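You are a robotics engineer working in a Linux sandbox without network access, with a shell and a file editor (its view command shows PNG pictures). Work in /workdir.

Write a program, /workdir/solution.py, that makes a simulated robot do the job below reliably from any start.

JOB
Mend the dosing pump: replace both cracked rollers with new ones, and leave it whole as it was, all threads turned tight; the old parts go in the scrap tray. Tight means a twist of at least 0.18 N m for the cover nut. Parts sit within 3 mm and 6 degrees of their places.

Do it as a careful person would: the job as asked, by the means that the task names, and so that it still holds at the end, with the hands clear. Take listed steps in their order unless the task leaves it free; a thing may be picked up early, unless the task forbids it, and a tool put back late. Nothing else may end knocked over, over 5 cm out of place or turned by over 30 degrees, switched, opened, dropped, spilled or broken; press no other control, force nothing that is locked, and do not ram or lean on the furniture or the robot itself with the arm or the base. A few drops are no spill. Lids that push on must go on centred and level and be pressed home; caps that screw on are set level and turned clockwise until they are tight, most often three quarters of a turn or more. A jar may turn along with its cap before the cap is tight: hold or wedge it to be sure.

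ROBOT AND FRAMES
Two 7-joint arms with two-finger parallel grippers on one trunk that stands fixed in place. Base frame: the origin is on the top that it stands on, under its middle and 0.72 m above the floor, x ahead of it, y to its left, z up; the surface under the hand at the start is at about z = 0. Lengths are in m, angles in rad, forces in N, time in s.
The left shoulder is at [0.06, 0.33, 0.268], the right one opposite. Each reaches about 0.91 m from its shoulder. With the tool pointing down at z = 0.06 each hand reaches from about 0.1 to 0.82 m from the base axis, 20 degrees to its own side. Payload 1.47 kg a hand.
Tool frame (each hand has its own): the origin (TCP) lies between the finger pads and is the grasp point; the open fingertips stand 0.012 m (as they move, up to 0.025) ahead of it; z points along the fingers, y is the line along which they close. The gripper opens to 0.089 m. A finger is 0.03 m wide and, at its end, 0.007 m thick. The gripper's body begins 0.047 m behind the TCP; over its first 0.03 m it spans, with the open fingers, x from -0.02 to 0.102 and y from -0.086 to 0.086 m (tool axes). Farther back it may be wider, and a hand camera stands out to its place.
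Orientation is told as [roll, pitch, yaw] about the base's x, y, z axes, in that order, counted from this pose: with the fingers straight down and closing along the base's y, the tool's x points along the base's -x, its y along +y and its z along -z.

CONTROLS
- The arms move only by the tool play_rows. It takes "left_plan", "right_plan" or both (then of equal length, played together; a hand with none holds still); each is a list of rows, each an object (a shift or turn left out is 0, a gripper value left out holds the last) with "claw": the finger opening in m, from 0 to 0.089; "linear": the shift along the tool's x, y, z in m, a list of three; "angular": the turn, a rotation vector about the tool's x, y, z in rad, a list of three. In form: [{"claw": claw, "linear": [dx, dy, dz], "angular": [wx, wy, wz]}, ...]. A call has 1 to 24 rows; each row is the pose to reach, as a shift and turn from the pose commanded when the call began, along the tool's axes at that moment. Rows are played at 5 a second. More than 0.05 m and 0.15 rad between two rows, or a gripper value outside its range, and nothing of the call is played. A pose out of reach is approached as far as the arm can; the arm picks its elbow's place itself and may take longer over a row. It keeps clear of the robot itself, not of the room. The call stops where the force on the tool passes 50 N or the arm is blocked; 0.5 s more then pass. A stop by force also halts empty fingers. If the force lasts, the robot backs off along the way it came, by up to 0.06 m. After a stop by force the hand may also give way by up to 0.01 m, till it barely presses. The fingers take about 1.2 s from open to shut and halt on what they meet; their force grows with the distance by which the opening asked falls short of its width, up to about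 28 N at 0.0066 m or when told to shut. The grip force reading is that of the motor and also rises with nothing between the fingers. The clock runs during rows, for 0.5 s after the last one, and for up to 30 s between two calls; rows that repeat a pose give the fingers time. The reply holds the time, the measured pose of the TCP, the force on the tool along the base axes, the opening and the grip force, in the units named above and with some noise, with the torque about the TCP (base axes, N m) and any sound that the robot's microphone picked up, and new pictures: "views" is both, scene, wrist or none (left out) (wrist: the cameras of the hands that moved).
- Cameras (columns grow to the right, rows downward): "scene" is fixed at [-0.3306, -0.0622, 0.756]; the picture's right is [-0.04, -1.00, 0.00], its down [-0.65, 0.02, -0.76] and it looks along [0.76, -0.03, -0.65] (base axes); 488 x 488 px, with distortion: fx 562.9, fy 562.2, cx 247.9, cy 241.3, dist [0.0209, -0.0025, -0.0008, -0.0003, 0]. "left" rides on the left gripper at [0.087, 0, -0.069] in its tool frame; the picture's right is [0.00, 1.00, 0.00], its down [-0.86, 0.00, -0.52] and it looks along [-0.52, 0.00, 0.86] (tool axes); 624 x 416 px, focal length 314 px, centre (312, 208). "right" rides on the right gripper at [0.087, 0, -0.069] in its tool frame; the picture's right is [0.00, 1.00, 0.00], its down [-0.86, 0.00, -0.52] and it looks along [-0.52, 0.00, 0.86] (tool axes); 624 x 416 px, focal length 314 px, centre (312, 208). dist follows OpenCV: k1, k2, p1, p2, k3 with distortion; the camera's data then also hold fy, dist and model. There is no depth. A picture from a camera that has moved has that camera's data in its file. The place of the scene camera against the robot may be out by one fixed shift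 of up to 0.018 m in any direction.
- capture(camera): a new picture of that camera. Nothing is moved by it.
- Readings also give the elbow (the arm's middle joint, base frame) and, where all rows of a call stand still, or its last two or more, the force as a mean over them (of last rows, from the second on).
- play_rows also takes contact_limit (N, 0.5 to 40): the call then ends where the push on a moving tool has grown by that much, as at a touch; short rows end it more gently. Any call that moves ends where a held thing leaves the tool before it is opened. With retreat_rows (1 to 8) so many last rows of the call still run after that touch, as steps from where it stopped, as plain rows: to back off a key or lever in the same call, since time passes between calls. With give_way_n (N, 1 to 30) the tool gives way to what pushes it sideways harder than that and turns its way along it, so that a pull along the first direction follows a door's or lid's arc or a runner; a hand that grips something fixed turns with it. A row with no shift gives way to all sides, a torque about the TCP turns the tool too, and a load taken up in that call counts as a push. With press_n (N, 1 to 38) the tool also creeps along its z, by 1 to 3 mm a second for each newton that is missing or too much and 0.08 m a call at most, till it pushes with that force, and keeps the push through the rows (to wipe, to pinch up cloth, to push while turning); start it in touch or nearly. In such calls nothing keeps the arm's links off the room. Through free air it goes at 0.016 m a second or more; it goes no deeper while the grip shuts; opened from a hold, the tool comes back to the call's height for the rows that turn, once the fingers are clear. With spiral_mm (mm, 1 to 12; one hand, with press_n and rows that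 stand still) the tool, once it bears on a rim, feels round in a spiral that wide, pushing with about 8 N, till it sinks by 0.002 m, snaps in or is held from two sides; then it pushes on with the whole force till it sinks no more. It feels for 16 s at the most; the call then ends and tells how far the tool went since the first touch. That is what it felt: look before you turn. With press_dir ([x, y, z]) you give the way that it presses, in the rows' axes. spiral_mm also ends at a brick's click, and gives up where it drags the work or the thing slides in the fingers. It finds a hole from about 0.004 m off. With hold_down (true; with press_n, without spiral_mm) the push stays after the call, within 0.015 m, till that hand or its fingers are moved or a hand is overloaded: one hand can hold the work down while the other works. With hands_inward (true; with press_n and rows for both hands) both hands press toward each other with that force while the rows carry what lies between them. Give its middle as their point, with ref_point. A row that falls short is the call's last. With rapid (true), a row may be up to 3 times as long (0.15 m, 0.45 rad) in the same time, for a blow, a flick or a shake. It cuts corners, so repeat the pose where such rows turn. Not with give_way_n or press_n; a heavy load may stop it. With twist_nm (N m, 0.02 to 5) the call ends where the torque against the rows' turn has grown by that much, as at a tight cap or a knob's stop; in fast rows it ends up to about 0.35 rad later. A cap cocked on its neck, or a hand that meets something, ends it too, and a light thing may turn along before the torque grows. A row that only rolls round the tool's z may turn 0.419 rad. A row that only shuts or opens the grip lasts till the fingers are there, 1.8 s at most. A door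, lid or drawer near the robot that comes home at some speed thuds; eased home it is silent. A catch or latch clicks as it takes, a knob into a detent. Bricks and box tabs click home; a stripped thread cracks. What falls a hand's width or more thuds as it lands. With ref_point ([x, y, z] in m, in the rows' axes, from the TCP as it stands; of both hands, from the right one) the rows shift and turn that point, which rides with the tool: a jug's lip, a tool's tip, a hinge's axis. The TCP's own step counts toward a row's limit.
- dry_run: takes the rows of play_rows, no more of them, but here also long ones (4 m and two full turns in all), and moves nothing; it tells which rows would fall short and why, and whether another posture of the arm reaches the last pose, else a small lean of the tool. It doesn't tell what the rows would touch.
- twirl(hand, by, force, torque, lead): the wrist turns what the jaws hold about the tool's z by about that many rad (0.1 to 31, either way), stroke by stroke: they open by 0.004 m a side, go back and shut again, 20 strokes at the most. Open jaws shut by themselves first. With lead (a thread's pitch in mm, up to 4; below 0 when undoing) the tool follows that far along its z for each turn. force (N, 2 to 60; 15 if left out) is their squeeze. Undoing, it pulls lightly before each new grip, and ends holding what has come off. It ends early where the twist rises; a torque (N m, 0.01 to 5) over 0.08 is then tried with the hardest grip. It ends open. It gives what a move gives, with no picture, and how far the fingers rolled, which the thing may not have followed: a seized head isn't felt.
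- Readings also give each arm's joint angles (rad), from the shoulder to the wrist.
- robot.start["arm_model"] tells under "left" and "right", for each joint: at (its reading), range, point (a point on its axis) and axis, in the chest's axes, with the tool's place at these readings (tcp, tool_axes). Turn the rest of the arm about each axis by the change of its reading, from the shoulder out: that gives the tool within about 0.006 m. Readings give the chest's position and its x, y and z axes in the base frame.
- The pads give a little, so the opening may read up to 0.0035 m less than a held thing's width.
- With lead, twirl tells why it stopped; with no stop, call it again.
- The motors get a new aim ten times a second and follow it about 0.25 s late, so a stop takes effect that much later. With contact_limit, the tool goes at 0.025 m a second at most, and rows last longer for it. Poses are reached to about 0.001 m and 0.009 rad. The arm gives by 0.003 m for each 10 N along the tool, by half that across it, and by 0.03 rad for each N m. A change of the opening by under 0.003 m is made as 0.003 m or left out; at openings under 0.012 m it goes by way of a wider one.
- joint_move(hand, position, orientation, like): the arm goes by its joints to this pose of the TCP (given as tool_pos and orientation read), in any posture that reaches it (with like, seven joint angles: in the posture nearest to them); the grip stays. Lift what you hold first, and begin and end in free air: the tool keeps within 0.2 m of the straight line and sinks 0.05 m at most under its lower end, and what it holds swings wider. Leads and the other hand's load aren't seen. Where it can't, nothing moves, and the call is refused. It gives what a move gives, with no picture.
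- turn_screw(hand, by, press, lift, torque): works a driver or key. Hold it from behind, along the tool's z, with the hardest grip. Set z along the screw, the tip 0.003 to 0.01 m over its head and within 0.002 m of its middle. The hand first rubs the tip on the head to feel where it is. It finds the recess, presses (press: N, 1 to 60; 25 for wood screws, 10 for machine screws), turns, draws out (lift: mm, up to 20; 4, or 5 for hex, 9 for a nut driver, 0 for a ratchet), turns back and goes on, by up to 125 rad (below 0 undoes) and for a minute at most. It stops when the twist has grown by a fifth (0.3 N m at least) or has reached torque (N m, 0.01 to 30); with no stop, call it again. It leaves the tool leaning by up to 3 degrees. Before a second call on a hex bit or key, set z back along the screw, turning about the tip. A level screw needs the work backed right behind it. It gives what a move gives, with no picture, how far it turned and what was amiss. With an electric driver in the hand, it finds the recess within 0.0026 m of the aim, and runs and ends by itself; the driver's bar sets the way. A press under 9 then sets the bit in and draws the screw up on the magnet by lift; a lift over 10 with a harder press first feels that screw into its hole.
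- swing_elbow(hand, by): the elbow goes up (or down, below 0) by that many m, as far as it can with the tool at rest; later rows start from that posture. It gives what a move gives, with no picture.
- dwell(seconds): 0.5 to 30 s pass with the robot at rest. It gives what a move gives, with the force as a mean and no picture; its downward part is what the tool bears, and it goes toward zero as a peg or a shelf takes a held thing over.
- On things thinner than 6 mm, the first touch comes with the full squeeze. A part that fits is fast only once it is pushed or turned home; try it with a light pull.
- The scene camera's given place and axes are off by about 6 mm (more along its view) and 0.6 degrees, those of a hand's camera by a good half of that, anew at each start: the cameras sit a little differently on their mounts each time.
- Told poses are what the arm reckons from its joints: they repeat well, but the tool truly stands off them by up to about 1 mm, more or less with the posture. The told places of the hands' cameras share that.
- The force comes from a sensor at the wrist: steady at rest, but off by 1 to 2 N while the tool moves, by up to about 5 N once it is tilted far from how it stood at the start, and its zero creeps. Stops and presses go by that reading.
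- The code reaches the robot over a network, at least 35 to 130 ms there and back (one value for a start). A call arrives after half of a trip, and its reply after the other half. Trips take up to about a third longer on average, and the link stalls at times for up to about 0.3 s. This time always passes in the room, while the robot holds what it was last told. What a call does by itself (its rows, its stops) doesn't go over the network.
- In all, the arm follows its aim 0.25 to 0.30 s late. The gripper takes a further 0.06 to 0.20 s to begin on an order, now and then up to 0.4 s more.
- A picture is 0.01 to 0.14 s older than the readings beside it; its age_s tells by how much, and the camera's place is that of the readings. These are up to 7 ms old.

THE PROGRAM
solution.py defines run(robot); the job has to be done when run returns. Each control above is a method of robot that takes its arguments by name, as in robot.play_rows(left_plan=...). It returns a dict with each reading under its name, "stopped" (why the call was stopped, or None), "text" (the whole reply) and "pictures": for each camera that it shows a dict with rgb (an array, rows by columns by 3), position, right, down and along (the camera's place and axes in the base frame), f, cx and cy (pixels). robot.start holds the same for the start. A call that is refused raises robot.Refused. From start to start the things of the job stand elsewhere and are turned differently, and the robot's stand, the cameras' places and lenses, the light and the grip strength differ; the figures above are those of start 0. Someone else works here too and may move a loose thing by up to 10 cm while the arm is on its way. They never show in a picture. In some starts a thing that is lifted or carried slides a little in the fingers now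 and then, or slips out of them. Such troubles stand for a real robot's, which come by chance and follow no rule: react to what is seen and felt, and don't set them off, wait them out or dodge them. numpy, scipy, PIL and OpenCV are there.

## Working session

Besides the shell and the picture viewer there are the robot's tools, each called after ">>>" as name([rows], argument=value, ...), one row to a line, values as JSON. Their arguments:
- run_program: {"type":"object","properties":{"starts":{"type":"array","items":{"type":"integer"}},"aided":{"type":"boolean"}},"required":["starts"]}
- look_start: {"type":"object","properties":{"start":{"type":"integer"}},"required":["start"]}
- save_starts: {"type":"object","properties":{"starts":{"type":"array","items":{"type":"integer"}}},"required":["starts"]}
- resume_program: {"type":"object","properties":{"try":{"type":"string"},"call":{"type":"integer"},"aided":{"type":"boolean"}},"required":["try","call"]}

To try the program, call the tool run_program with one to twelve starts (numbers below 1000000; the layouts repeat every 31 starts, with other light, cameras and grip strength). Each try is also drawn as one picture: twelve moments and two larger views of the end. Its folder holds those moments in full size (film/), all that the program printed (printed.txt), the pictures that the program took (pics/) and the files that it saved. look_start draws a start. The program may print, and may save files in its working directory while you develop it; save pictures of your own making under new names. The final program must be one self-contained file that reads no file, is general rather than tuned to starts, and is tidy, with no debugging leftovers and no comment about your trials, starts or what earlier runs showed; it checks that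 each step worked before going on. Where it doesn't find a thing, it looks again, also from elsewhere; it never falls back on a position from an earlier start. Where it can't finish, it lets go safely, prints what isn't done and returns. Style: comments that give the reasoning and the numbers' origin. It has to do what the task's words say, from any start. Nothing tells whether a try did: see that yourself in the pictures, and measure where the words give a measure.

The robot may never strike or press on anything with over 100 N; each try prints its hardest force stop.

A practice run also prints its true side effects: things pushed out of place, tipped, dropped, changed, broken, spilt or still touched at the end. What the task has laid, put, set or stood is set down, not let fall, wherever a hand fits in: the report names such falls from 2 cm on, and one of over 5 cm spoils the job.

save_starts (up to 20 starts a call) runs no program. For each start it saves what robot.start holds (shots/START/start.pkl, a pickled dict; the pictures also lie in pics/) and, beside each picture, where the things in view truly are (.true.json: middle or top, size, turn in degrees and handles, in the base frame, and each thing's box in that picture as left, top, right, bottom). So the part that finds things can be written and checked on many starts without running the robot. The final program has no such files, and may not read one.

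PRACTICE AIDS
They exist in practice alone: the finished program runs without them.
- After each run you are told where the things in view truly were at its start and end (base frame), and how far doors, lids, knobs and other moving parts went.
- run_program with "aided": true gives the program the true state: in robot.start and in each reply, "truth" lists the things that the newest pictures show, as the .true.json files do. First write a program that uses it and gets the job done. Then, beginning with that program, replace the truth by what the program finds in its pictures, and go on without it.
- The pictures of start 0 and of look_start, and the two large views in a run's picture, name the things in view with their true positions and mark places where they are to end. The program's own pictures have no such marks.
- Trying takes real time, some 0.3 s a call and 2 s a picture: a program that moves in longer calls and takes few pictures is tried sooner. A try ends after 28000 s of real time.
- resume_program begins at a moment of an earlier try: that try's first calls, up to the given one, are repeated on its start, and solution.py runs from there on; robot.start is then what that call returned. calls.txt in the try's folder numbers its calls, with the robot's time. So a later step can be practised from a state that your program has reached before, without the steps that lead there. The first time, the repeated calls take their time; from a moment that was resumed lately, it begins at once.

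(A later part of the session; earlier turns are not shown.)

>>> run_program(starts=[416,417,418,419,420,421,422,423,424,425,426,427])

```text
start 416: the program ran to its end; ended at 748 s after 413 calls; force stops 0; side effects: none; picture: runs/058_start416/film.png
truly, at the start (base frame, m): pump tube middle [0.26, -0.15, 0.063], turned -90.0 degrees; roller middle [0.366, -0.216, 0.015], turned -20.0 degrees; roller middle [0.226, 0.122, 0.015], turned -76.0 degrees; rotor bar middle [0.272, -0.15, 0.082], turned -90.0 degrees; pump cover middle [0.262, -0.15, 0.088], turned -90.0 degrees; rotor cap middle [0.272, -0.15, 0.094], turned -90.0 degrees; cover nut middle [0.262, -0.088, 0.118], turned -90.0 degrees; cover nut middle [0.262, -0.212, 0.118], turned -90.0 degrees; cracked roller middle [0.272, -0.129, 0.065], turned -90.0 degrees; cracked roller middle [0.272, -0.171, 0.065], turned -90.0 degrees; scrap top [0.255, 0.24, 0.007], turned -90.0 degrees; leaflet middle [0.581, 0.041, 0.133], turned -84.0 degrees; scrap screen middle [0.348, -0.442, 0.017], turned 1.0 degrees; scrap tray middle [0.255, 0.24, 0.018], turned -90.0 degrees
truly, at the end (base frame, m): pump tube middle [0.261, -0.15, 0.063], turned -90.0 degrees; roller middle [0.272, -0.17, 0.065], turned -108.0 degrees; roller middle [0.272, -0.129, 0.065], turned -75.0 degrees; rotor bar middle [0.272, -0.15, 0.082], turned -89.0 degrees; pump cover middle [0.262, -0.151, 0.088], turned -90.0 degrees; rotor cap middle [0.272, -0.15, 0.094], turned -98.0 degrees; cover nut middle [0.262, -0.088, 0.118], turned 177.0 degrees; cover nut middle [0.262, -0.212, 0.118], turned -9.0 degrees; cracked roller middle [0.273, 0.248, 0.019], turned -31.0 degrees; cracked roller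 middle [0.273, 0.219, 0.019], turned -91.0 degrees; scrap top [0.255, 0.24, 0.007], turned -90.0 degrees; scrap screen middle [0.348, -0.442, 0.017], turned 1.0 degrees; scrap screen middle [0.35, -0.603, 0.017], turned -1.0 degrees; rinse arm middle [0.257, -0.565, 0.014], turned -90.0 degrees; wash arm middle [0.193, -0.56, 0.016], turned -90.0 degrees
The pump is mended.

start 417: the program ran to its end; ended at 827 s after 563 calls; force stops 0; side effects: none; picture: runs/058_start417/film.png
truly, at the start (base frame, m): pump tube middle [0.21, -0.2, 0.063], turned -90.0 degrees; roller middle [0.153, -0.013, 0.015], turned -16.0 degrees; rotor bar middle [0.222, -0.2, 0.082], turned -90.0 degrees; pump cover middle [0.212, -0.2, 0.088], turned -90.0 degrees; rotor cap middle [0.222, -0.2, 0.094], turned -90.0 degrees; cover nut middle [0.212, -0.138, 0.118], turned -90.0 degrees; cover nut middle [0.212, -0.262, 0.118], turned -90.0 degrees; cracked roller middle [0.222, -0.179, 0.065], turned -90.0 degrees; cracked roller middle [0.222, -0.221, 0.065], turned -90.0 degrees; leaflet middle [0.527, -0.065, 0.133], turned -81.0 degrees; scrap screen middle [0.298, -0.492, 0.017], turned 1.0 degrees; scrap screen middle [0.3, -0.653, 0.017], turned -1.0 degrees; scrap tray middle [0.176, 0.137, 0.018], turned -14.0 degrees
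truly, at the end (base frame, m): pump tube middle [0.21, -0.2, 0.063], turned -90.0 degrees; roller middle [0.222, -0.22, 0.065], turned -136.0 degrees; roller middle [0.222, -0.179, 0.065], turned -37.0 degrees; rotor bar middle [0.222, -0.2, 0.082], turned -90.0 degrees; pump cover middle [0.212, -0.2, 0.088], turned -90.0 degrees; rotor cap middle [0.222, -0.2, 0.094], turned -110.0 degrees; cover nut middle [0.212, -0.138, 0.118], turned 51.0 degrees; cover nut middle [0.212, -0.262, 0.118], turned 0.0 degrees; cracked roller middle [0.17, 0.113, 0.019], turned -60.0 degrees; cracked roller middle [0.182, 0.157, 0.019], turned -77.0 degrees; scrap top [0.176, 0.137, 0.007], turned -14.0 degrees; scrap screen middle [0.298, -0.492, 0.017], turned 1.0 degrees; scrap screen middle [0.3, -0.653, 0.017], turned -1.0 degrees; leaflet middle [0.527, -0.065, 0.133], turned -81.0 degrees; rinse arm middle [0.207, -0.615, 0.014], turned -90.0 degrees
The pump is mended.

start 418: the program ran to its end; ended at 792 s after 430 calls; force stops 0; side effects: none; picture: runs/058_start418/film.png
truly, at the start (base frame, m): pump tube middle [0.21, -0.2, 0.063], turned -90.0 degrees; roller middle [0.168, -0.025, 0.015], turned 166.0 degrees; roller middle [0.044, -0.169, 0.012], turned -150.0 degrees; rotor bar middle [0.222, -0.2, 0.082], turned -90.0 degrees; pump cover middle [0.212, -0.2, 0.088], turned -90.0 degrees; rotor cap middle [0.222, -0.2, 0.094], turned -90.0 degrees; cover nut middle [0.212, -0.138, 0.118], turned -90.0 degrees; cover nut middle [0.212, -0.262, 0.118], turned -90.0 degrees; cracked roller middle [0.222, -0.179, 0.065], turned -90.0 degrees; scrap top [0.153, 0.138, 0.007], turned 85.0 degrees; leaflet middle [0.549, -0.106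, 0.133], turned -95.0 degrees; scrap screen middle [0.298, -0.492, 0.017], turned 1.0 degrees; scrap screen middle [0.3, -0.653, 0.017], turned -1.0 degrees; rinse arm middle [0.207, -0.615, 0.014], turned -90.0 degrees; scrap tray middle [0.153, 0.138, 0.018], turned 85.0 degrees
truly, at the end (base frame, m): pump tube middle [0.21, -0.2, 0.063], turned -90.0 degrees; roller middle [0.222, -0.179, 0.065], turned 76.0 degrees; roller middle [0.222, -0.221, 0.065], turned 160.0 degrees; rotor bar middle [0.222, -0.2, 0.082], turned -90.0 degrees; pump cover middle [0.212, -0.2, 0.088], turned -89.0 degrees; rotor cap middle [0.222, -0.2, 0.094], turned 56.0 degrees; cover nut middle [0.212, -0.138, 0.118], turned 24.0 degrees; cover nut middle [0.212, -0.262, 0.118], turned 136.0 degrees; cracked roller middle [0.128, 0.11, 0.019], turned -90.0 degrees; scrap top [0.153, 0.138, 0.007], turned 85.0 degrees; scrap screen middle [0.298, -0.492, 0.017], turned 1.0 degrees; scrap screen middle [0.3, -0.653, 0.017], turned -1.0 degrees; leaflet middle [0.549, -0.106, 0.133], turned -95.0 degrees; rinse arm middle [0.207, -0.615, 0.014], turned -90.0 degrees
The pump is mended.

start 419: the program ran to its end; ended at 798 s after 463 calls; force stops 0; side effects: none; picture: runs/058_start419/film.png
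truly, at the start (base frame, m): pump tube middle [0.361, -0.276, 0.063], turned -45.0 degrees; roller middle [0.227, -0.293, 0.012], turned 173.0 degrees; roller middle [0.293, -0.161, 0.015], turned 130.0 degrees; rotor bar middle [0.369, -0.267, 0.082], turned -45.0 degrees; pump cover middle [0.362, -0.274, 0.088], turned -45.0 degrees; rotor cap middle [0.369, -0.267, 0.094], turned -45.0 degrees; cover nut middle [0.318, -0.231, 0.118], turned -45.0 degrees; cover nut middle [0.406, -0.318, 0.118], turned -45.0 degrees; cracked roller middle [0.355, -0.253, 0.065], turned -45.0 degrees; cracked roller middle [0.384, -0.282, 0.065], turned -45.0 degrees; leaflet middle [0.421, 0.038, 0.133], turned -44.0 degrees; scrap tray middle [0.163, -0.05, 0.018], turned 101.0 degrees; scrap screen middle [0.629, -0.42, 0.017], turned 46.0 degrees
truly, at the end (base frame, m): pump tube middle [0.361, -0.276, 0.063], turned -45.0 degrees; roller middle [0.384, -0.281, 0.065], turned -93.0 degrees; roller middle [0.355, -0.253, 0.065], turned 124.0 degrees; rotor bar middle [0.369, -0.267, 0.082], turned -45.0 degrees; pump cover middle [0.362, -0.274, 0.088], turned -45.0 degrees; rotor cap middle [0.369, -0.267, 0.094], turned -53.0 degrees; cover nut middle [0.318, -0.231, 0.118], turned 96.0 degrees; cover nut middle [0.406, -0.318, 0.118], turned 106.0 degrees; cracked roller middle [0.16, -0.05, 0.019], turned 30.0 degrees; cracked roller middle [0.206, -0.041, 0.019], turned 0.0 degrees; scrap top [0.163, -0.05, 0.007], turned 101.0 degrees; scrap screen middle [0.629, -0.42, 0.017], turned 46.0 degrees; leaflet middle [0.421, 0.038, 0.133], turned -44.0 degrees
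The pump is mended.

start 420: the program ran to its end; ended at 751 s after 419 calls; force stops 0; side effects: none; picture: runs/058_start420/film.png
truly, at the start (base frame, m): pump tube middle [0.26, -0.15, 0.063], turned -90.0 degrees; roller middle [0.352, -0.272, 0.015], turned -70.0 degrees; roller middle [0.37, -0.125, 0.015], turned 80.0 degrees; rotor bar middle [0.272, -0.15, 0.082], turned -90.0 degrees; pump cover middle [0.262, -0.15, 0.088], turned -90.0 degrees; rotor cap middle [0.272, -0.15, 0.094], turned -90.0 degrees; cover nut middle [0.262, -0.088, 0.118], turned -90.0 degrees; cover nut middle [0.262, -0.212, 0.118], turned -90.0 degrees; cracked roller middle [0.272, -0.129, 0.065], turned -90.0 degrees; cracked roller middle [0.272, -0.171, 0.065], turned -90.0 degrees; scrap top [0.255, 0.24, 0.007], turned -90.0 degrees; scrap screen middle [0.348, -0.442, 0.017], turned 1.0 degrees; leaflet middle [0.589, -0.038, 0.133], turned -81.0 degrees; scrap tray middle [0.255, 0.24, 0.018], turned -90.0 degrees; rinse arm middle [0.257, -0.565, 0.014], turned -90.0 degrees; scrap screen middle [0.35, -0.603, 0.017], turned -1.0 degrees
truly, at the end (base frame, m): pump tube middle [0.26, -0.15, 0.063], turned -90.0 degrees; roller middle [0.272, -0.129, 0.065], turned -99.0 degrees; roller middle [0.272, -0.17, 0.065], turned -10.0 degrees; rotor bar middle [0.272, -0.15, 0.082], turned -90.0 degrees; pump cover middle [0.262, -0.151, 0.088], turned -90.0 degrees; rotor cap middle [0.272, -0.15, 0.094], turned 128.0 degrees; cover nut middle [0.262, -0.088, 0.118], turned 165.0 degrees; cover nut middle [0.262, -0.212, 0.118], turned -168.0 degrees; cracked roller middle [0.276, 0.239, 0.019], turned -30.0 degrees; cracked roller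 middle [0.276, 0.209, 0.019], turned -89.0 degrees; scrap screen middle [0.348, -0.442, 0.017], turned 1.0 degrees; scrap screen middle [0.35, -0.603, 0.017], turned -1.0 degrees; leaflet middle [0.589, -0.038, 0.133], turned -81.0 degrees; rinse arm middle [0.257, -0.565, 0.014], turned -90.0 degrees; wash arm middle [0.193, -0.56, 0.016], turned -90.0 degrees
Trying again: the nut slipped out of the fingers
The pump is mended.

start 421: the program ran to its end; ended at 724 s after 415 calls; force stops 0; side effects: none; picture: runs/058_start421/film.png
truly, at the start (base frame, m): pump tube middle [0.26, -0.15, 0.063], turned -90.0 degrees; roller middle [0.312, -0.269, 0.015], turned -169.0 degrees; roller middle [0.167, -0.261, 0.015], turned 47.0 degrees; rotor bar middle [0.272, -0.15, 0.082], turned -90.0 degrees; pump cover middle [0.262, -0.15, 0.088], turned -90.0 degrees; rotor cap middle [0.272, -0.15, 0.094], turned -90.0 degrees; cover nut middle [0.262, -0.088, 0.118], turned -90.0 degrees; cover nut middle [0.262, -0.212, 0.118], turned -90.0 degrees; cracked roller middle [0.272, -0.129, 0.065], turned -90.0 degrees; scrap top [0.255, 0.24, 0.007], turned -90.0 degrees; leaflet middle [0.559, 0.033, 0.133], turned -82.0 degrees; scrap screen middle [0.348, -0.442, 0.017], turned 1.0 degrees; scrap screen middle [0.35, -0.603, 0.017], turned -1.0 degrees; scrap tray middle [0.255, 0.24, 0.018], turned -90.0 degrees
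truly, at the end (base frame, m): pump tube middle [0.26, -0.15, 0.063], turned -90.0 degrees; roller middle [0.272, -0.171, 0.065], turned 47.0 degrees; roller middle [0.272, -0.129, 0.065], turned 75.0 degrees; rotor bar middle [0.272, -0.15, 0.082], turned -90.0 degrees; pump cover middle [0.262, -0.15, 0.088], turned -90.0 degrees; rotor cap middle [0.272, -0.15, 0.094], turned -91.0 degrees; cover nut middle [0.262, -0.088, 0.118], turned 49.0 degrees; cover nut middle [0.262, -0.212, 0.118], turned -107.0 degrees; cracked roller middle [0.277, 0.239, 0.019], turned -30.0 degrees; cracked roller middle [0.277, 0.209, 0.019], turned -90.0 degrees; scrap top [0.255, 0.24, 0.007], turned -90.0 degrees; scrap screen middle [0.348, -0.442, 0.017], turned 1.0 degrees; scrap screen middle [0.35, -0.603, 0.017], turned -1.0 degrees; rinse arm middle [0.257, -0.565, 0.014], turned -90.0 degrees; leaflet middle [0.559, 0.033, 0.133], turned -82.0 degrees; wash arm middle [0.193, -0.56, 0.016], turned -90.0 degrees
The pump is mended.

start 422: the program ran to its end; ended at 753 s after 424 calls; force stops 0; side effects: none; picture: runs/058_start422/film.png
truly, at the start (base frame, m): pump tube middle [0.26, -0.15, 0.063], turned -90.0 degrees; roller middle [0.12, -0.227, 0.012], turned -90.0 degrees; roller middle [0.377, -0.114, 0.015], turned 139.0 degrees; rotor bar middle [0.272, -0.15, 0.082], turned -90.0 degrees; pump cover middle [0.262, -0.15, 0.088], turned -90.0 degrees; rotor cap middle [0.272, -0.15, 0.094], turned -90.0 degrees; cover nut middle [0.262, -0.088, 0.118], turned -90.0 degrees; cover nut middle [0.262, -0.212, 0.118], turned -90.0 degrees; cracked roller middle [0.272, -0.129, 0.065], turned -90.0 degrees; cracked roller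 middle [0.272, -0.171, 0.065], turned -90.0 degrees; leaflet middle [0.575, -0.048, 0.133], turned -74.0 degrees; scrap screen middle [0.348, -0.442, 0.017], turned 1.0 degrees; scrap tray middle [0.255, 0.24, 0.018], turned -90.0 degrees; rinse arm middle [0.257, -0.565, 0.014], turned -90.0 degrees; wash arm middle [0.193, -0.56, 0.016], turned -90.0 degrees; scrap screen middle [0.35, -0.603, 0.017], turned -1.0 degrees
truly, at the end (base frame, m): pump tube middle [0.26, -0.15, 0.063], turned -90.0 degrees; roller middle [0.272, -0.13, 0.065], turned -59.0 degrees; roller middle [0.272, -0.17, 0.065], turned 153.0 degrees; rotor bar middle [0.272, -0.15, 0.082], turned -90.0 degrees; pump cover middle [0.262, -0.151, 0.088], turned -90.0 degrees; rotor cap middle [0.272, -0.15, 0.094], turned 128.0 degrees; cover nut middle [0.262, -0.088, 0.118], turned 98.0 degrees; cover nut middle [0.262, -0.212, 0.118], turned 88.0 degrees; cracked roller middle [0.276, 0.242, 0.019], turned -29.0 degrees; cracked roller middle [0.277, 0.212, 0.019], turned -90.0 degrees; scrap screen middle [0.348, -0.442, 0.017], turned 1.0 degrees; leaflet middle [0.575, -0.048, 0.133], turned -74.0 degrees; scrap screen middle [0.35, -0.603, 0.017], turned -1.0 degrees; rinse arm middle [0.257, -0.565, 0.014], turned -90.0 degrees; wash arm middle [0.193, -0.56, 0.016], turned -90.0 degrees
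The pump is mended.

start 423: the program ran to its end; ended at 707 s after 411 calls; force stops 0; side effects: none; picture: runs/058_start423/film.png
truly, at the start (base frame, m): pump tube middle [0.21, -0.15, 0.063], turned -90.0 degrees; roller middle [0.312, -0.09, 0.015], turned 164.0 degrees; roller middle [0.131, -0.028, 0.015], turned -176.0 degrees; rotor bar middle [0.222, -0.15, 0.082], turned -90.0 degrees; pump cover middle [0.212, -0.15, 0.088], turned -90.0 degrees; rotor cap middle [0.222, -0.15, 0.094], turned -90.0 degrees; cover nut middle [0.212, -0.088, 0.118], turned -90.0 degrees; cover nut middle [0.212, -0.212, 0.118], turned -90.0 degrees; cracked roller middle [0.222, -0.129, 0.065], turned -90.0 degrees; scrap top [0.171, 0.168, 0.007], turned -161.0 degrees; leaflet middle [0.532, -0.06, 0.133], turned -100.0 degrees; scrap screen middle [0.298, -0.442, 0.017], turned 1.0 degrees; scrap screen middle [0.3, -0.603, 0.017], turned -1.0 degrees; rinse arm middle [0.207, -0.565, 0.014], turned -90.0 degrees; wash arm middle [0.143, -0.56, 0.016], turned -90.0 degrees; scrap tray middle [0.171, 0.168, 0.018], turned -161.0 degrees
truly, at the end (base frame, m): pump tube middle [0.21, -0.15, 0.063], turned -90.0 degrees; roller middle [0.222, -0.171, 0.065], turned 75.0 degrees; roller middle [0.222, -0.13, 0.065], turned 164.0 degrees; rotor bar middle [0.222, -0.15, 0.082], turned -90.0 degrees; pump cover middle [0.212, -0.151, 0.088], turned -90.0 degrees; rotor cap middle [0.222, -0.15, 0.094], turned -90.0 degrees; cover nut middle [0.212, -0.088, 0.118], turned -179.0 degrees; cover nut middle [0.212, -0.212, 0.118], turned 156.0 degrees; cracked roller middle [0.177, 0.145, 0.019], turned -76.0 degrees; cracked roller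 middle [0.186, 0.124, 0.019], turned -59.0 degrees; scrap top [0.171, 0.168, 0.007], turned -161.0 degrees; scrap screen middle [0.298, -0.442, 0.017], turned 1.0 degrees; leaflet middle [0.532, -0.06, 0.133], turned -100.0 degrees; scrap screen middle [0.3, -0.603, 0.017], turned -1.0 degrees; rinse arm middle [0.207, -0.565, 0.014], turned -90.0 degrees
The pump is mended.

start 424: the program ran to its end; ended at 1062 s after 566 calls; force stops 0; side effects: none; picture: runs/058_start424/film.png
truly, at the start (base frame, m): pump tube middle [0.16, -0.15, 0.063], turned -90.0 degrees; roller middle [0.076, -0.254, 0.015], turned -103.0 degrees; roller middle [0.19, 0.07, 0.015], turned -36.0 degrees; rotor bar middle [0.172, -0.15, 0.082], turned -90.0 degrees; pump cover middle [0.162, -0.15, 0.088], turned -90.0 degrees; rotor cap middle [0.172, -0.15, 0.094], turned -90.0 degrees; cover nut middle [0.162, -0.088, 0.118], turned -90.0 degrees; cover nut middle [0.162, -0.212, 0.118], turned -90.0 degrees; cracked roller middle [0.172, -0.129, 0.065], turned -90.0 degrees; cracked roller middle [0.172, -0.171, 0.065], turned -90.0 degrees; scrap top [0.142, 0.184, 0.007], turned 72.0 degrees; leaflet middle [0.495, -0.02, 0.133], turned -100.0 degrees; scrap screen middle [0.248, -0.442, 0.017], turned 1.0 degrees
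truly, at the end (base frame, m): pump tube middle [0.16, -0.15, 0.063], turned -90.0 degrees; roller middle [0.172, -0.171, 0.065], turned -134.0 degrees; roller middle [0.172, -0.13, 0.065], turned -55.0 degrees; rotor bar middle [0.172, -0.15, 0.082], turned -90.0 degrees; pump cover middle [0.162, -0.15, 0.088], turned -89.0 degrees; rotor cap middle [0.172, -0.15, 0.094], turned -110.0 degrees; cover nut middle [0.162, -0.088, 0.118], turned -63.0 degrees; cover nut middle [0.162, -0.212, 0.118], turned -103.0 degrees; cracked roller middle [0.154, 0.146, 0.019], turned -120.0 degrees; cracked roller middle [0.183, 0.168, 0.019], turned -163.0 degrees; scrap top [0.142, 0.184, 0.007], turned 72.0 degrees; scrap screen middle [0.248, -0.442, 0.017], turned 1.0 degrees; scrap screen middle [0.25, -0.603, 0.017], turned -1.0 degrees; leaflet middle [0.495, -0.02, 0.133], turned -100.0 degrees
Trying again: the fingers cannot get at the new roller
Trying again: the cover does not go home
The pump is mended.

start 425: the program ran to its end; ended at 788 s after 444 calls; force stops 0; side effects: none; picture: runs/058_start425/film.png
truly, at the start (base frame, m): pump tube middle [0.26, -0.25, 0.063], turned -90.0 degrees; roller middle [0.252, -0.06, 0.015], turned 170.0 degrees; roller middle [0.346, -0.094, 0.015], turned 133.0 degrees; rotor bar middle [0.272, -0.25, 0.082], turned -90.0 degrees; pump cover middle [0.262, -0.25, 0.088], turned -90.0 degrees; rotor cap middle [0.272, -0.25, 0.094], turned -90.0 degrees; cover nut middle [0.262, -0.188, 0.118], turned -90.0 degrees; cover nut middle [0.262, -0.312, 0.118], turned -90.0 degrees; cracked roller middle [0.272, -0.229, 0.065], turned -90.0 degrees; scrap top [0.144, 0.07, 0.006], turned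 -91.0 degrees; scrap screen middle [0.348, -0.542, 0.017], turned 1.0 degrees; rinse arm middle [0.257, -0.665, 0.014], turned -90.0 degrees; leaflet middle [0.558, -0.125, 0.133], turned -100.0 degrees; scrap screen middle [0.35, -0.703, 0.017], turned -1.0 degrees
truly, at the end (base frame, m): pump tube middle [0.26, -0.25, 0.063], turned -90.0 degrees; roller middle [0.272, -0.229, 0.065], turned -168.0 degrees; roller middle [0.272, -0.27, 0.065], turned 104.0 degrees; rotor bar middle [0.272, -0.25, 0.082], turned -90.0 degrees; pump cover middle [0.261, -0.25, 0.088], turned -90.0 degrees; rotor cap middle [0.272, -0.25, 0.094], turned -111.0 degrees; cover nut middle [0.262, -0.188, 0.118], turned 113.0 degrees; cover nut middle [0.262, -0.312, 0.118], turned 176.0 degrees; cracked roller middle [0.146, 0.068, 0.018], turned -67.0 degrees; cracked roller middle [0.146, 0.038, 0.018], turned -90.0 degrees; scrap top [0.144, 0.07, 0.006], turned -91.0 degrees; scrap screen middle [0.348, -0.542, 0.017], turned 1.0 degrees; leaflet middle [0.558, -0.125, 0.133], turned -100.0 degrees; scrap screen middle [0.35, -0.703, 0.017], turned -1.0 degrees; rinse arm middle [0.257, -0.665, 0.014], turned -90.0 degrees; wash arm middle [0.193, -0.66, 0.016], turned -90.0 degrees
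Trying again: the rotor bar slipped out of the fingers
The pump is mended.

start 426: the program ran to its end; ended at 826 s after 456 calls; force stops 0; side effects: none; picture: runs/058_start426/film.png
truly, at the start (base frame, m): pump tube middle [0.361, -0.276, 0.063], turned -45.0 degrees; roller middle [0.26, -0.365, 0.012], turned 103.0 degrees; roller middle [0.22, -0.208, 0.015], turned -17.0 degrees; rotor bar middle [0.369, -0.267, 0.082], turned -45.0 degrees; pump cover middle [0.362, -0.274, 0.088], turned -45.0 degrees; rotor cap middle [0.369, -0.267, 0.094], turned -45.0 degrees; cover nut middle [0.318, -0.231, 0.118], turned -45.0 degrees; cover nut middle [0.406, -0.318, 0.118], turned -45.0 degrees; cracked roller middle [0.355, -0.253, 0.065], turned -45.0 degrees; cracked roller middle [0.384, -0.282, 0.065], turned -45.0 degrees; scrap top [0.297, -0.102, 0.007], turned 29.0 degrees; leaflet middle [0.509, 0.0, 0.133], turned -45.0 degrees; scrap tray middle [0.297, -0.102, 0.018], turned 29.0 degrees; scrap screen middle [0.629, -0.42, 0.017], turned 46.0 degrees
truly, at the end (base frame, m): pump tube middle [0.361, -0.276, 0.063], turned -45.0 degrees; roller middle [0.384, -0.282, 0.065], turned 99.0 degrees; roller middle [0.355, -0.253, 0.065], turned -121.0 degrees; rotor bar middle [0.369, -0.267, 0.082], turned -45.0 degrees; pump cover middle [0.362, -0.274, 0.088], turned -46.0 degrees; rotor cap middle [0.369, -0.267, 0.094], turned -54.0 degrees; cover nut middle [0.318, -0.231, 0.118], turned 16.0 degrees; cover nut middle [0.406, -0.318, 0.118], turned -154.0 degrees; cracked roller middle [0.297, -0.1, 0.019], turned -1.0 degrees; cracked roller middle [0.271, -0.115, 0.019], turned 30.0 degrees; scrap top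 [0.297, -0.102, 0.007], turned 29.0 degrees; scrap screen middle [0.629, -0.42, 0.017], turned 46.0 degrees; scrap tray middle [0.297, -0.102, 0.018], turned 29.0 degrees; leaflet middle [0.509, 0.0, 0.133], turned -45.0 degrees
The pump is mended.

start 427: the program ran to its end; ended at 716 s after 402 calls; force stops 0; side effects: none; picture: runs/058_start427/film.png
truly, at the start (base frame, m): pump tube middle [0.26, -0.15, 0.063], turned -90.0 degrees; roller middle [0.146, 0.014, 0.012], turned -93.0 degrees; roller middle [0.092, -0.183, 0.012], turned 39.0 degrees; rotor bar middle [0.272, -0.15, 0.082], turned -90.0 degrees; pump cover middle [0.262, -0.15, 0.088], turned -90.0 degrees; rotor cap middle [0.272, -0.15, 0.094], turned -90.0 degrees; cover nut middle [0.262, -0.088, 0.118], turned -90.0 degrees; cover nut middle [0.262, -0.212, 0.118], turned -90.0 degrees; cracked roller middle [0.272, -0.129, 0.065], turned -90.0 degrees; cracked roller middle [0.272, -0.171, 0.065], turned -90.0 degrees; scrap top [0.255, 0.24, 0.007], turned -90.0 degrees; leaflet middle [0.59, 0.048, 0.133], turned -91.0 degrees; scrap screen middle [0.348, -0.442, 0.017], turned 1.0 degrees; rinse arm middle [0.257, -0.565, 0.014], turned -90.0 degrees
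truly, at the end (base frame, m): pump tube middle [0.261, -0.15, 0.063], turned -90.0 degrees; roller middle [0.272, -0.13, 0.065], turned -164.0 degrees; roller middle [0.272, -0.17, 0.065], turned 9.0 degrees; rotor bar middle [0.272, -0.15, 0.082], turned -90.0 degrees; pump cover middle [0.262, -0.15, 0.088], turned -90.0 degrees; rotor cap middle [0.272, -0.15, 0.094], turned 128.0 degrees; cover nut middle [0.262, -0.088, 0.118], turned 129.0 degrees; cover nut middle [0.262, -0.212, 0.118], turned -162.0 degrees; cracked roller middle [0.275, 0.245, 0.019], turned -30.0 degrees; cracked roller middle [0.274, 0.215, 0.019], turned -71.0 degrees; scrap top [0.255, 0.24, 0.007], turned -90.0 degrees; scrap screen middle [0.348, -0.442, 0.017], turned 1.0 degrees; scrap screen middle [0.35, -0.603, 0.017], turned -1.0 degrees; rinse arm middle [0.257, -0.565, 0.014], turned -90.0 degrees; wash arm middle [0.193, -0.56, 0.016], turned -90.0 degrees
The pump is mended.
```

View /workdir/runs/058_start418/film.png

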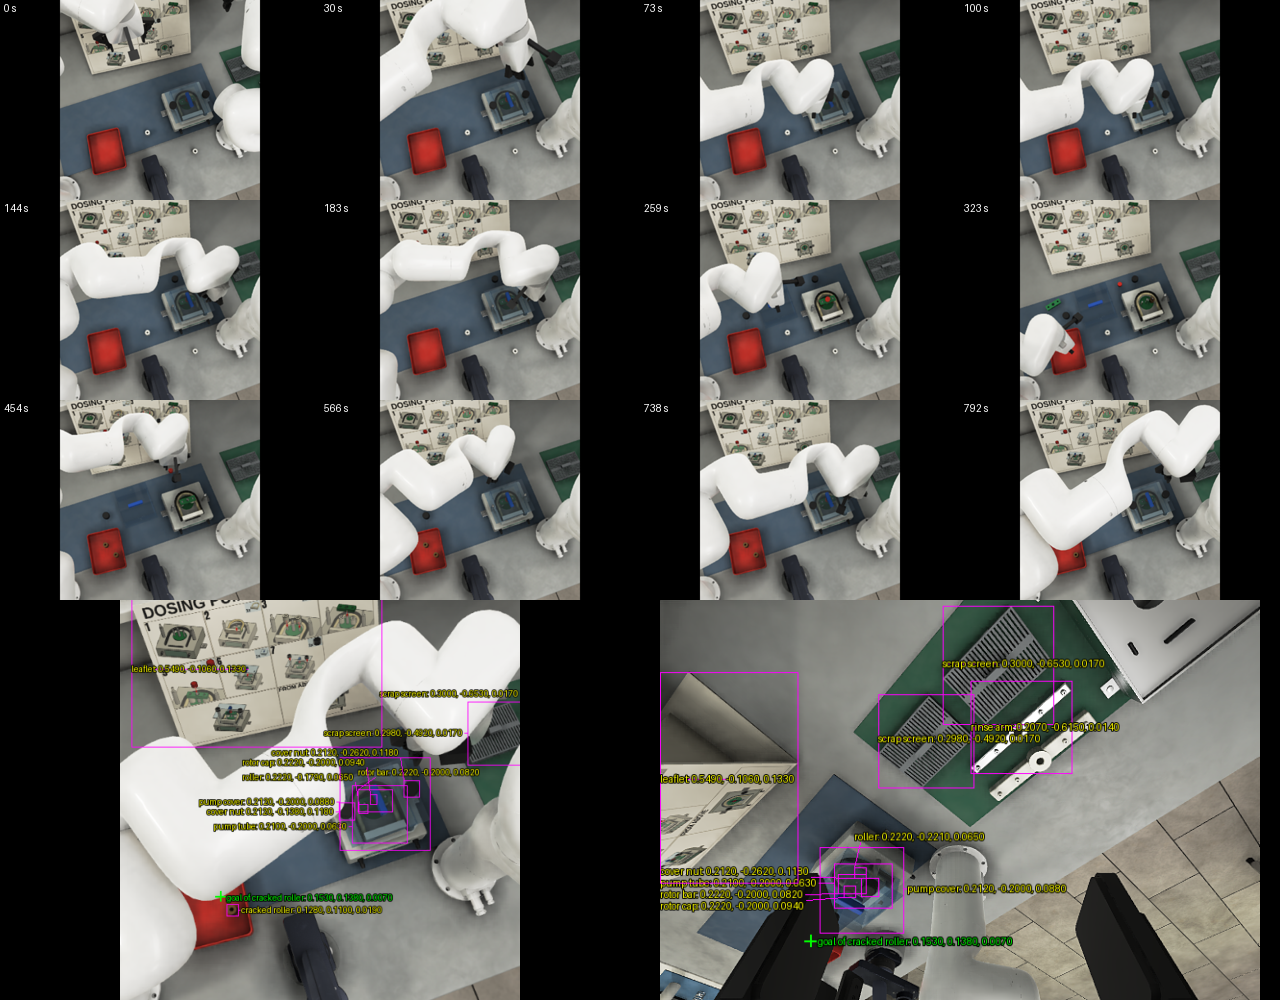

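```bash
cd /workdir; ls runs/058_start418/pics | grep png | tr '\n' ' '; echo; ls runs/058_start424/pics | grep png | tr '\n' ' '; cat mont.py
```

```text
000_left.png 000_right.png 000_scene.png 005_left.png 013_left.png 018_left.png 024_left.png 028_left.png 192_left.png 198_left.png 207_left.png 212_left.png 217_left.png 221_left.png 227_left.png 234_left.png 242_left.png 245_left.png 251_left.png 255_left.png 260_left.png 263_left.png 269_left.png 274_left.png 279_left.png 285_left.png 288_left.png 305_left.png 308_left.png 313_left.png 318_left.png 321_left.png 325_left.png 330_left.png 338_left.png 344_left.png 347_left.png 352_left.png 358_left.png 411_left.png 416_left.png 419_left.png 425_left.png 429_left.png 478_left.png 
000_left.png 000_right.png 000_scene.png 006_left.png 015_left.png 020_left.png 026_left.png 030_left.png 243_left.png 248_left.png 257_left.png 261_left.png 265_left.png 270_left.png 276_left.png 279_left.png 284_left.png 288_left.png 293_left.png 348_left.png 351_left.png 356_left.png 363_left.png 368_left.png 371_left.png 376_left.png 380_left.png 385_left.png 388_left.png 394_left.png 400_left.png 404_left.png 407_left.png 413_left.png 430_left.png 433_left.png 438_left.png 446_left.png 451_left.png 454_left.png 459_left.png 466_left.png 519_left.png 525_left.png 528_left.png 534_left.png 538_left.png 619_left.png import sys, cv2, numpy as np
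def mont(files, out, cols=3, scale=1.0, labels=None):
    ims=[cv2.imread(f) if isinstance(f,str) else f for f in files]
    h=max(i.shape[0] for i in ims); w=max(i.shape[1] for i in ims)
    rows=(len(ims)+cols-1)//cols
    M=np.zeros((rows*h,cols*w,3),np.uint8)
    for k,i in enumerate(ims):
        i=i.copy()
        lab = labels[k] if labels else (files[k][-30:] if isinstance(files[k],str) else str(k))
        cv2.putText(i,lab,(3,14),cv2.FONT_HERSHEY_SIMPLEX,0.45,(0,255,255),1)
        M[(k//cols)*h:(k//cols)*h+i.shape[0],(k%cols)*w:(k%cols)*w+i.shape[1]]=i
    if scale!=1: M=cv2.resize(M,None,fx=scale,fy=scale,interpolation=cv2.INTER_AREA if scale<1 else cv2.INTER_CUBIC)
    cv2.imwrite(out,M)
if __name__=='__main__':
    mont(sys.argv[4:],sys.argv[1],int(sys.argv[2]),float(sys.argv[3]))
```

```bash
cd /workdir; d=runs/058_start424/pics; python3 mont.py v/m.png 3 0.75 $d/{400,404,407,413,430,433,438,446,451}_left.png; sed -n 405,470p runs/058_start424/calls.txt | tr '\n' ';'
```

```text
405 802.7 s capture;406 804.1 s play_rows;407 805.3 s play_rows;408 805.4 s dry_run;409 810.4 s play_rows;410 810.5 s capture;411 812.1 s play_rows;412 813.2 s play_rows;413 819.9 s play_rows;414 821.1 s play_rows;415 822.5 s play_rows;416 822.5 s capture;417 822.6 s dry_run;418 824.2 s play_rows;419 826.9 s play_rows;420 826.9 s dry_run;421 827.0 s dry_run;422 828.0 s dwell;423 829.0 s dwell;424 830.1 s dwell;425 832.3 s play_rows;426 833.7 s play_rows;427 837.5 s play_rows;428 838.8 s play_rows;429 842.2 s play_rows;430 843.6 s play_rows;431 847.0 s play_rows;432 848.0 s play_rows;433 851.4 s play_rows;434 852.6 s play_rows;435 856.4 s play_rows;436 858.0 s play_rows;437 861.4 s play_rows;438 862.6 s play_rows;439 867.8 s play_rows;440 868.8 s play_rows;441 872.2 s play_rows;442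 873.5 s play_rows;443 877.8 s play_rows;444 879.2 s play_rows;445 882.6 s play_rows;446 883.9 s play_rows;447 887.3 s play_rows;448 888.8 s play_rows;449 892.2 s play_rows;450 893.4 s play_rows;451 897.0 s play_rows;452 897.8 s play_rows;453 898.6 s play_rows;454 899.4 s play_rows;455 900.2 s play_rows;456 901.2 s play_rows;457 904.6 s play_rows;458 906.0 s play_rows;459 906.9 s play_rows;460 907.7 s play_rows;461 908.5 s play_rows;462 909.3 s play_rows;463 910.1 s play_rows;464 910.9 s play_rows;465 912.1 s play_rows;466 913.5 s play_rows;467 913.5 s capture;468 917.6 s play_rows;469 917.7 s dry_run;470 923.1 s play_rows;
```

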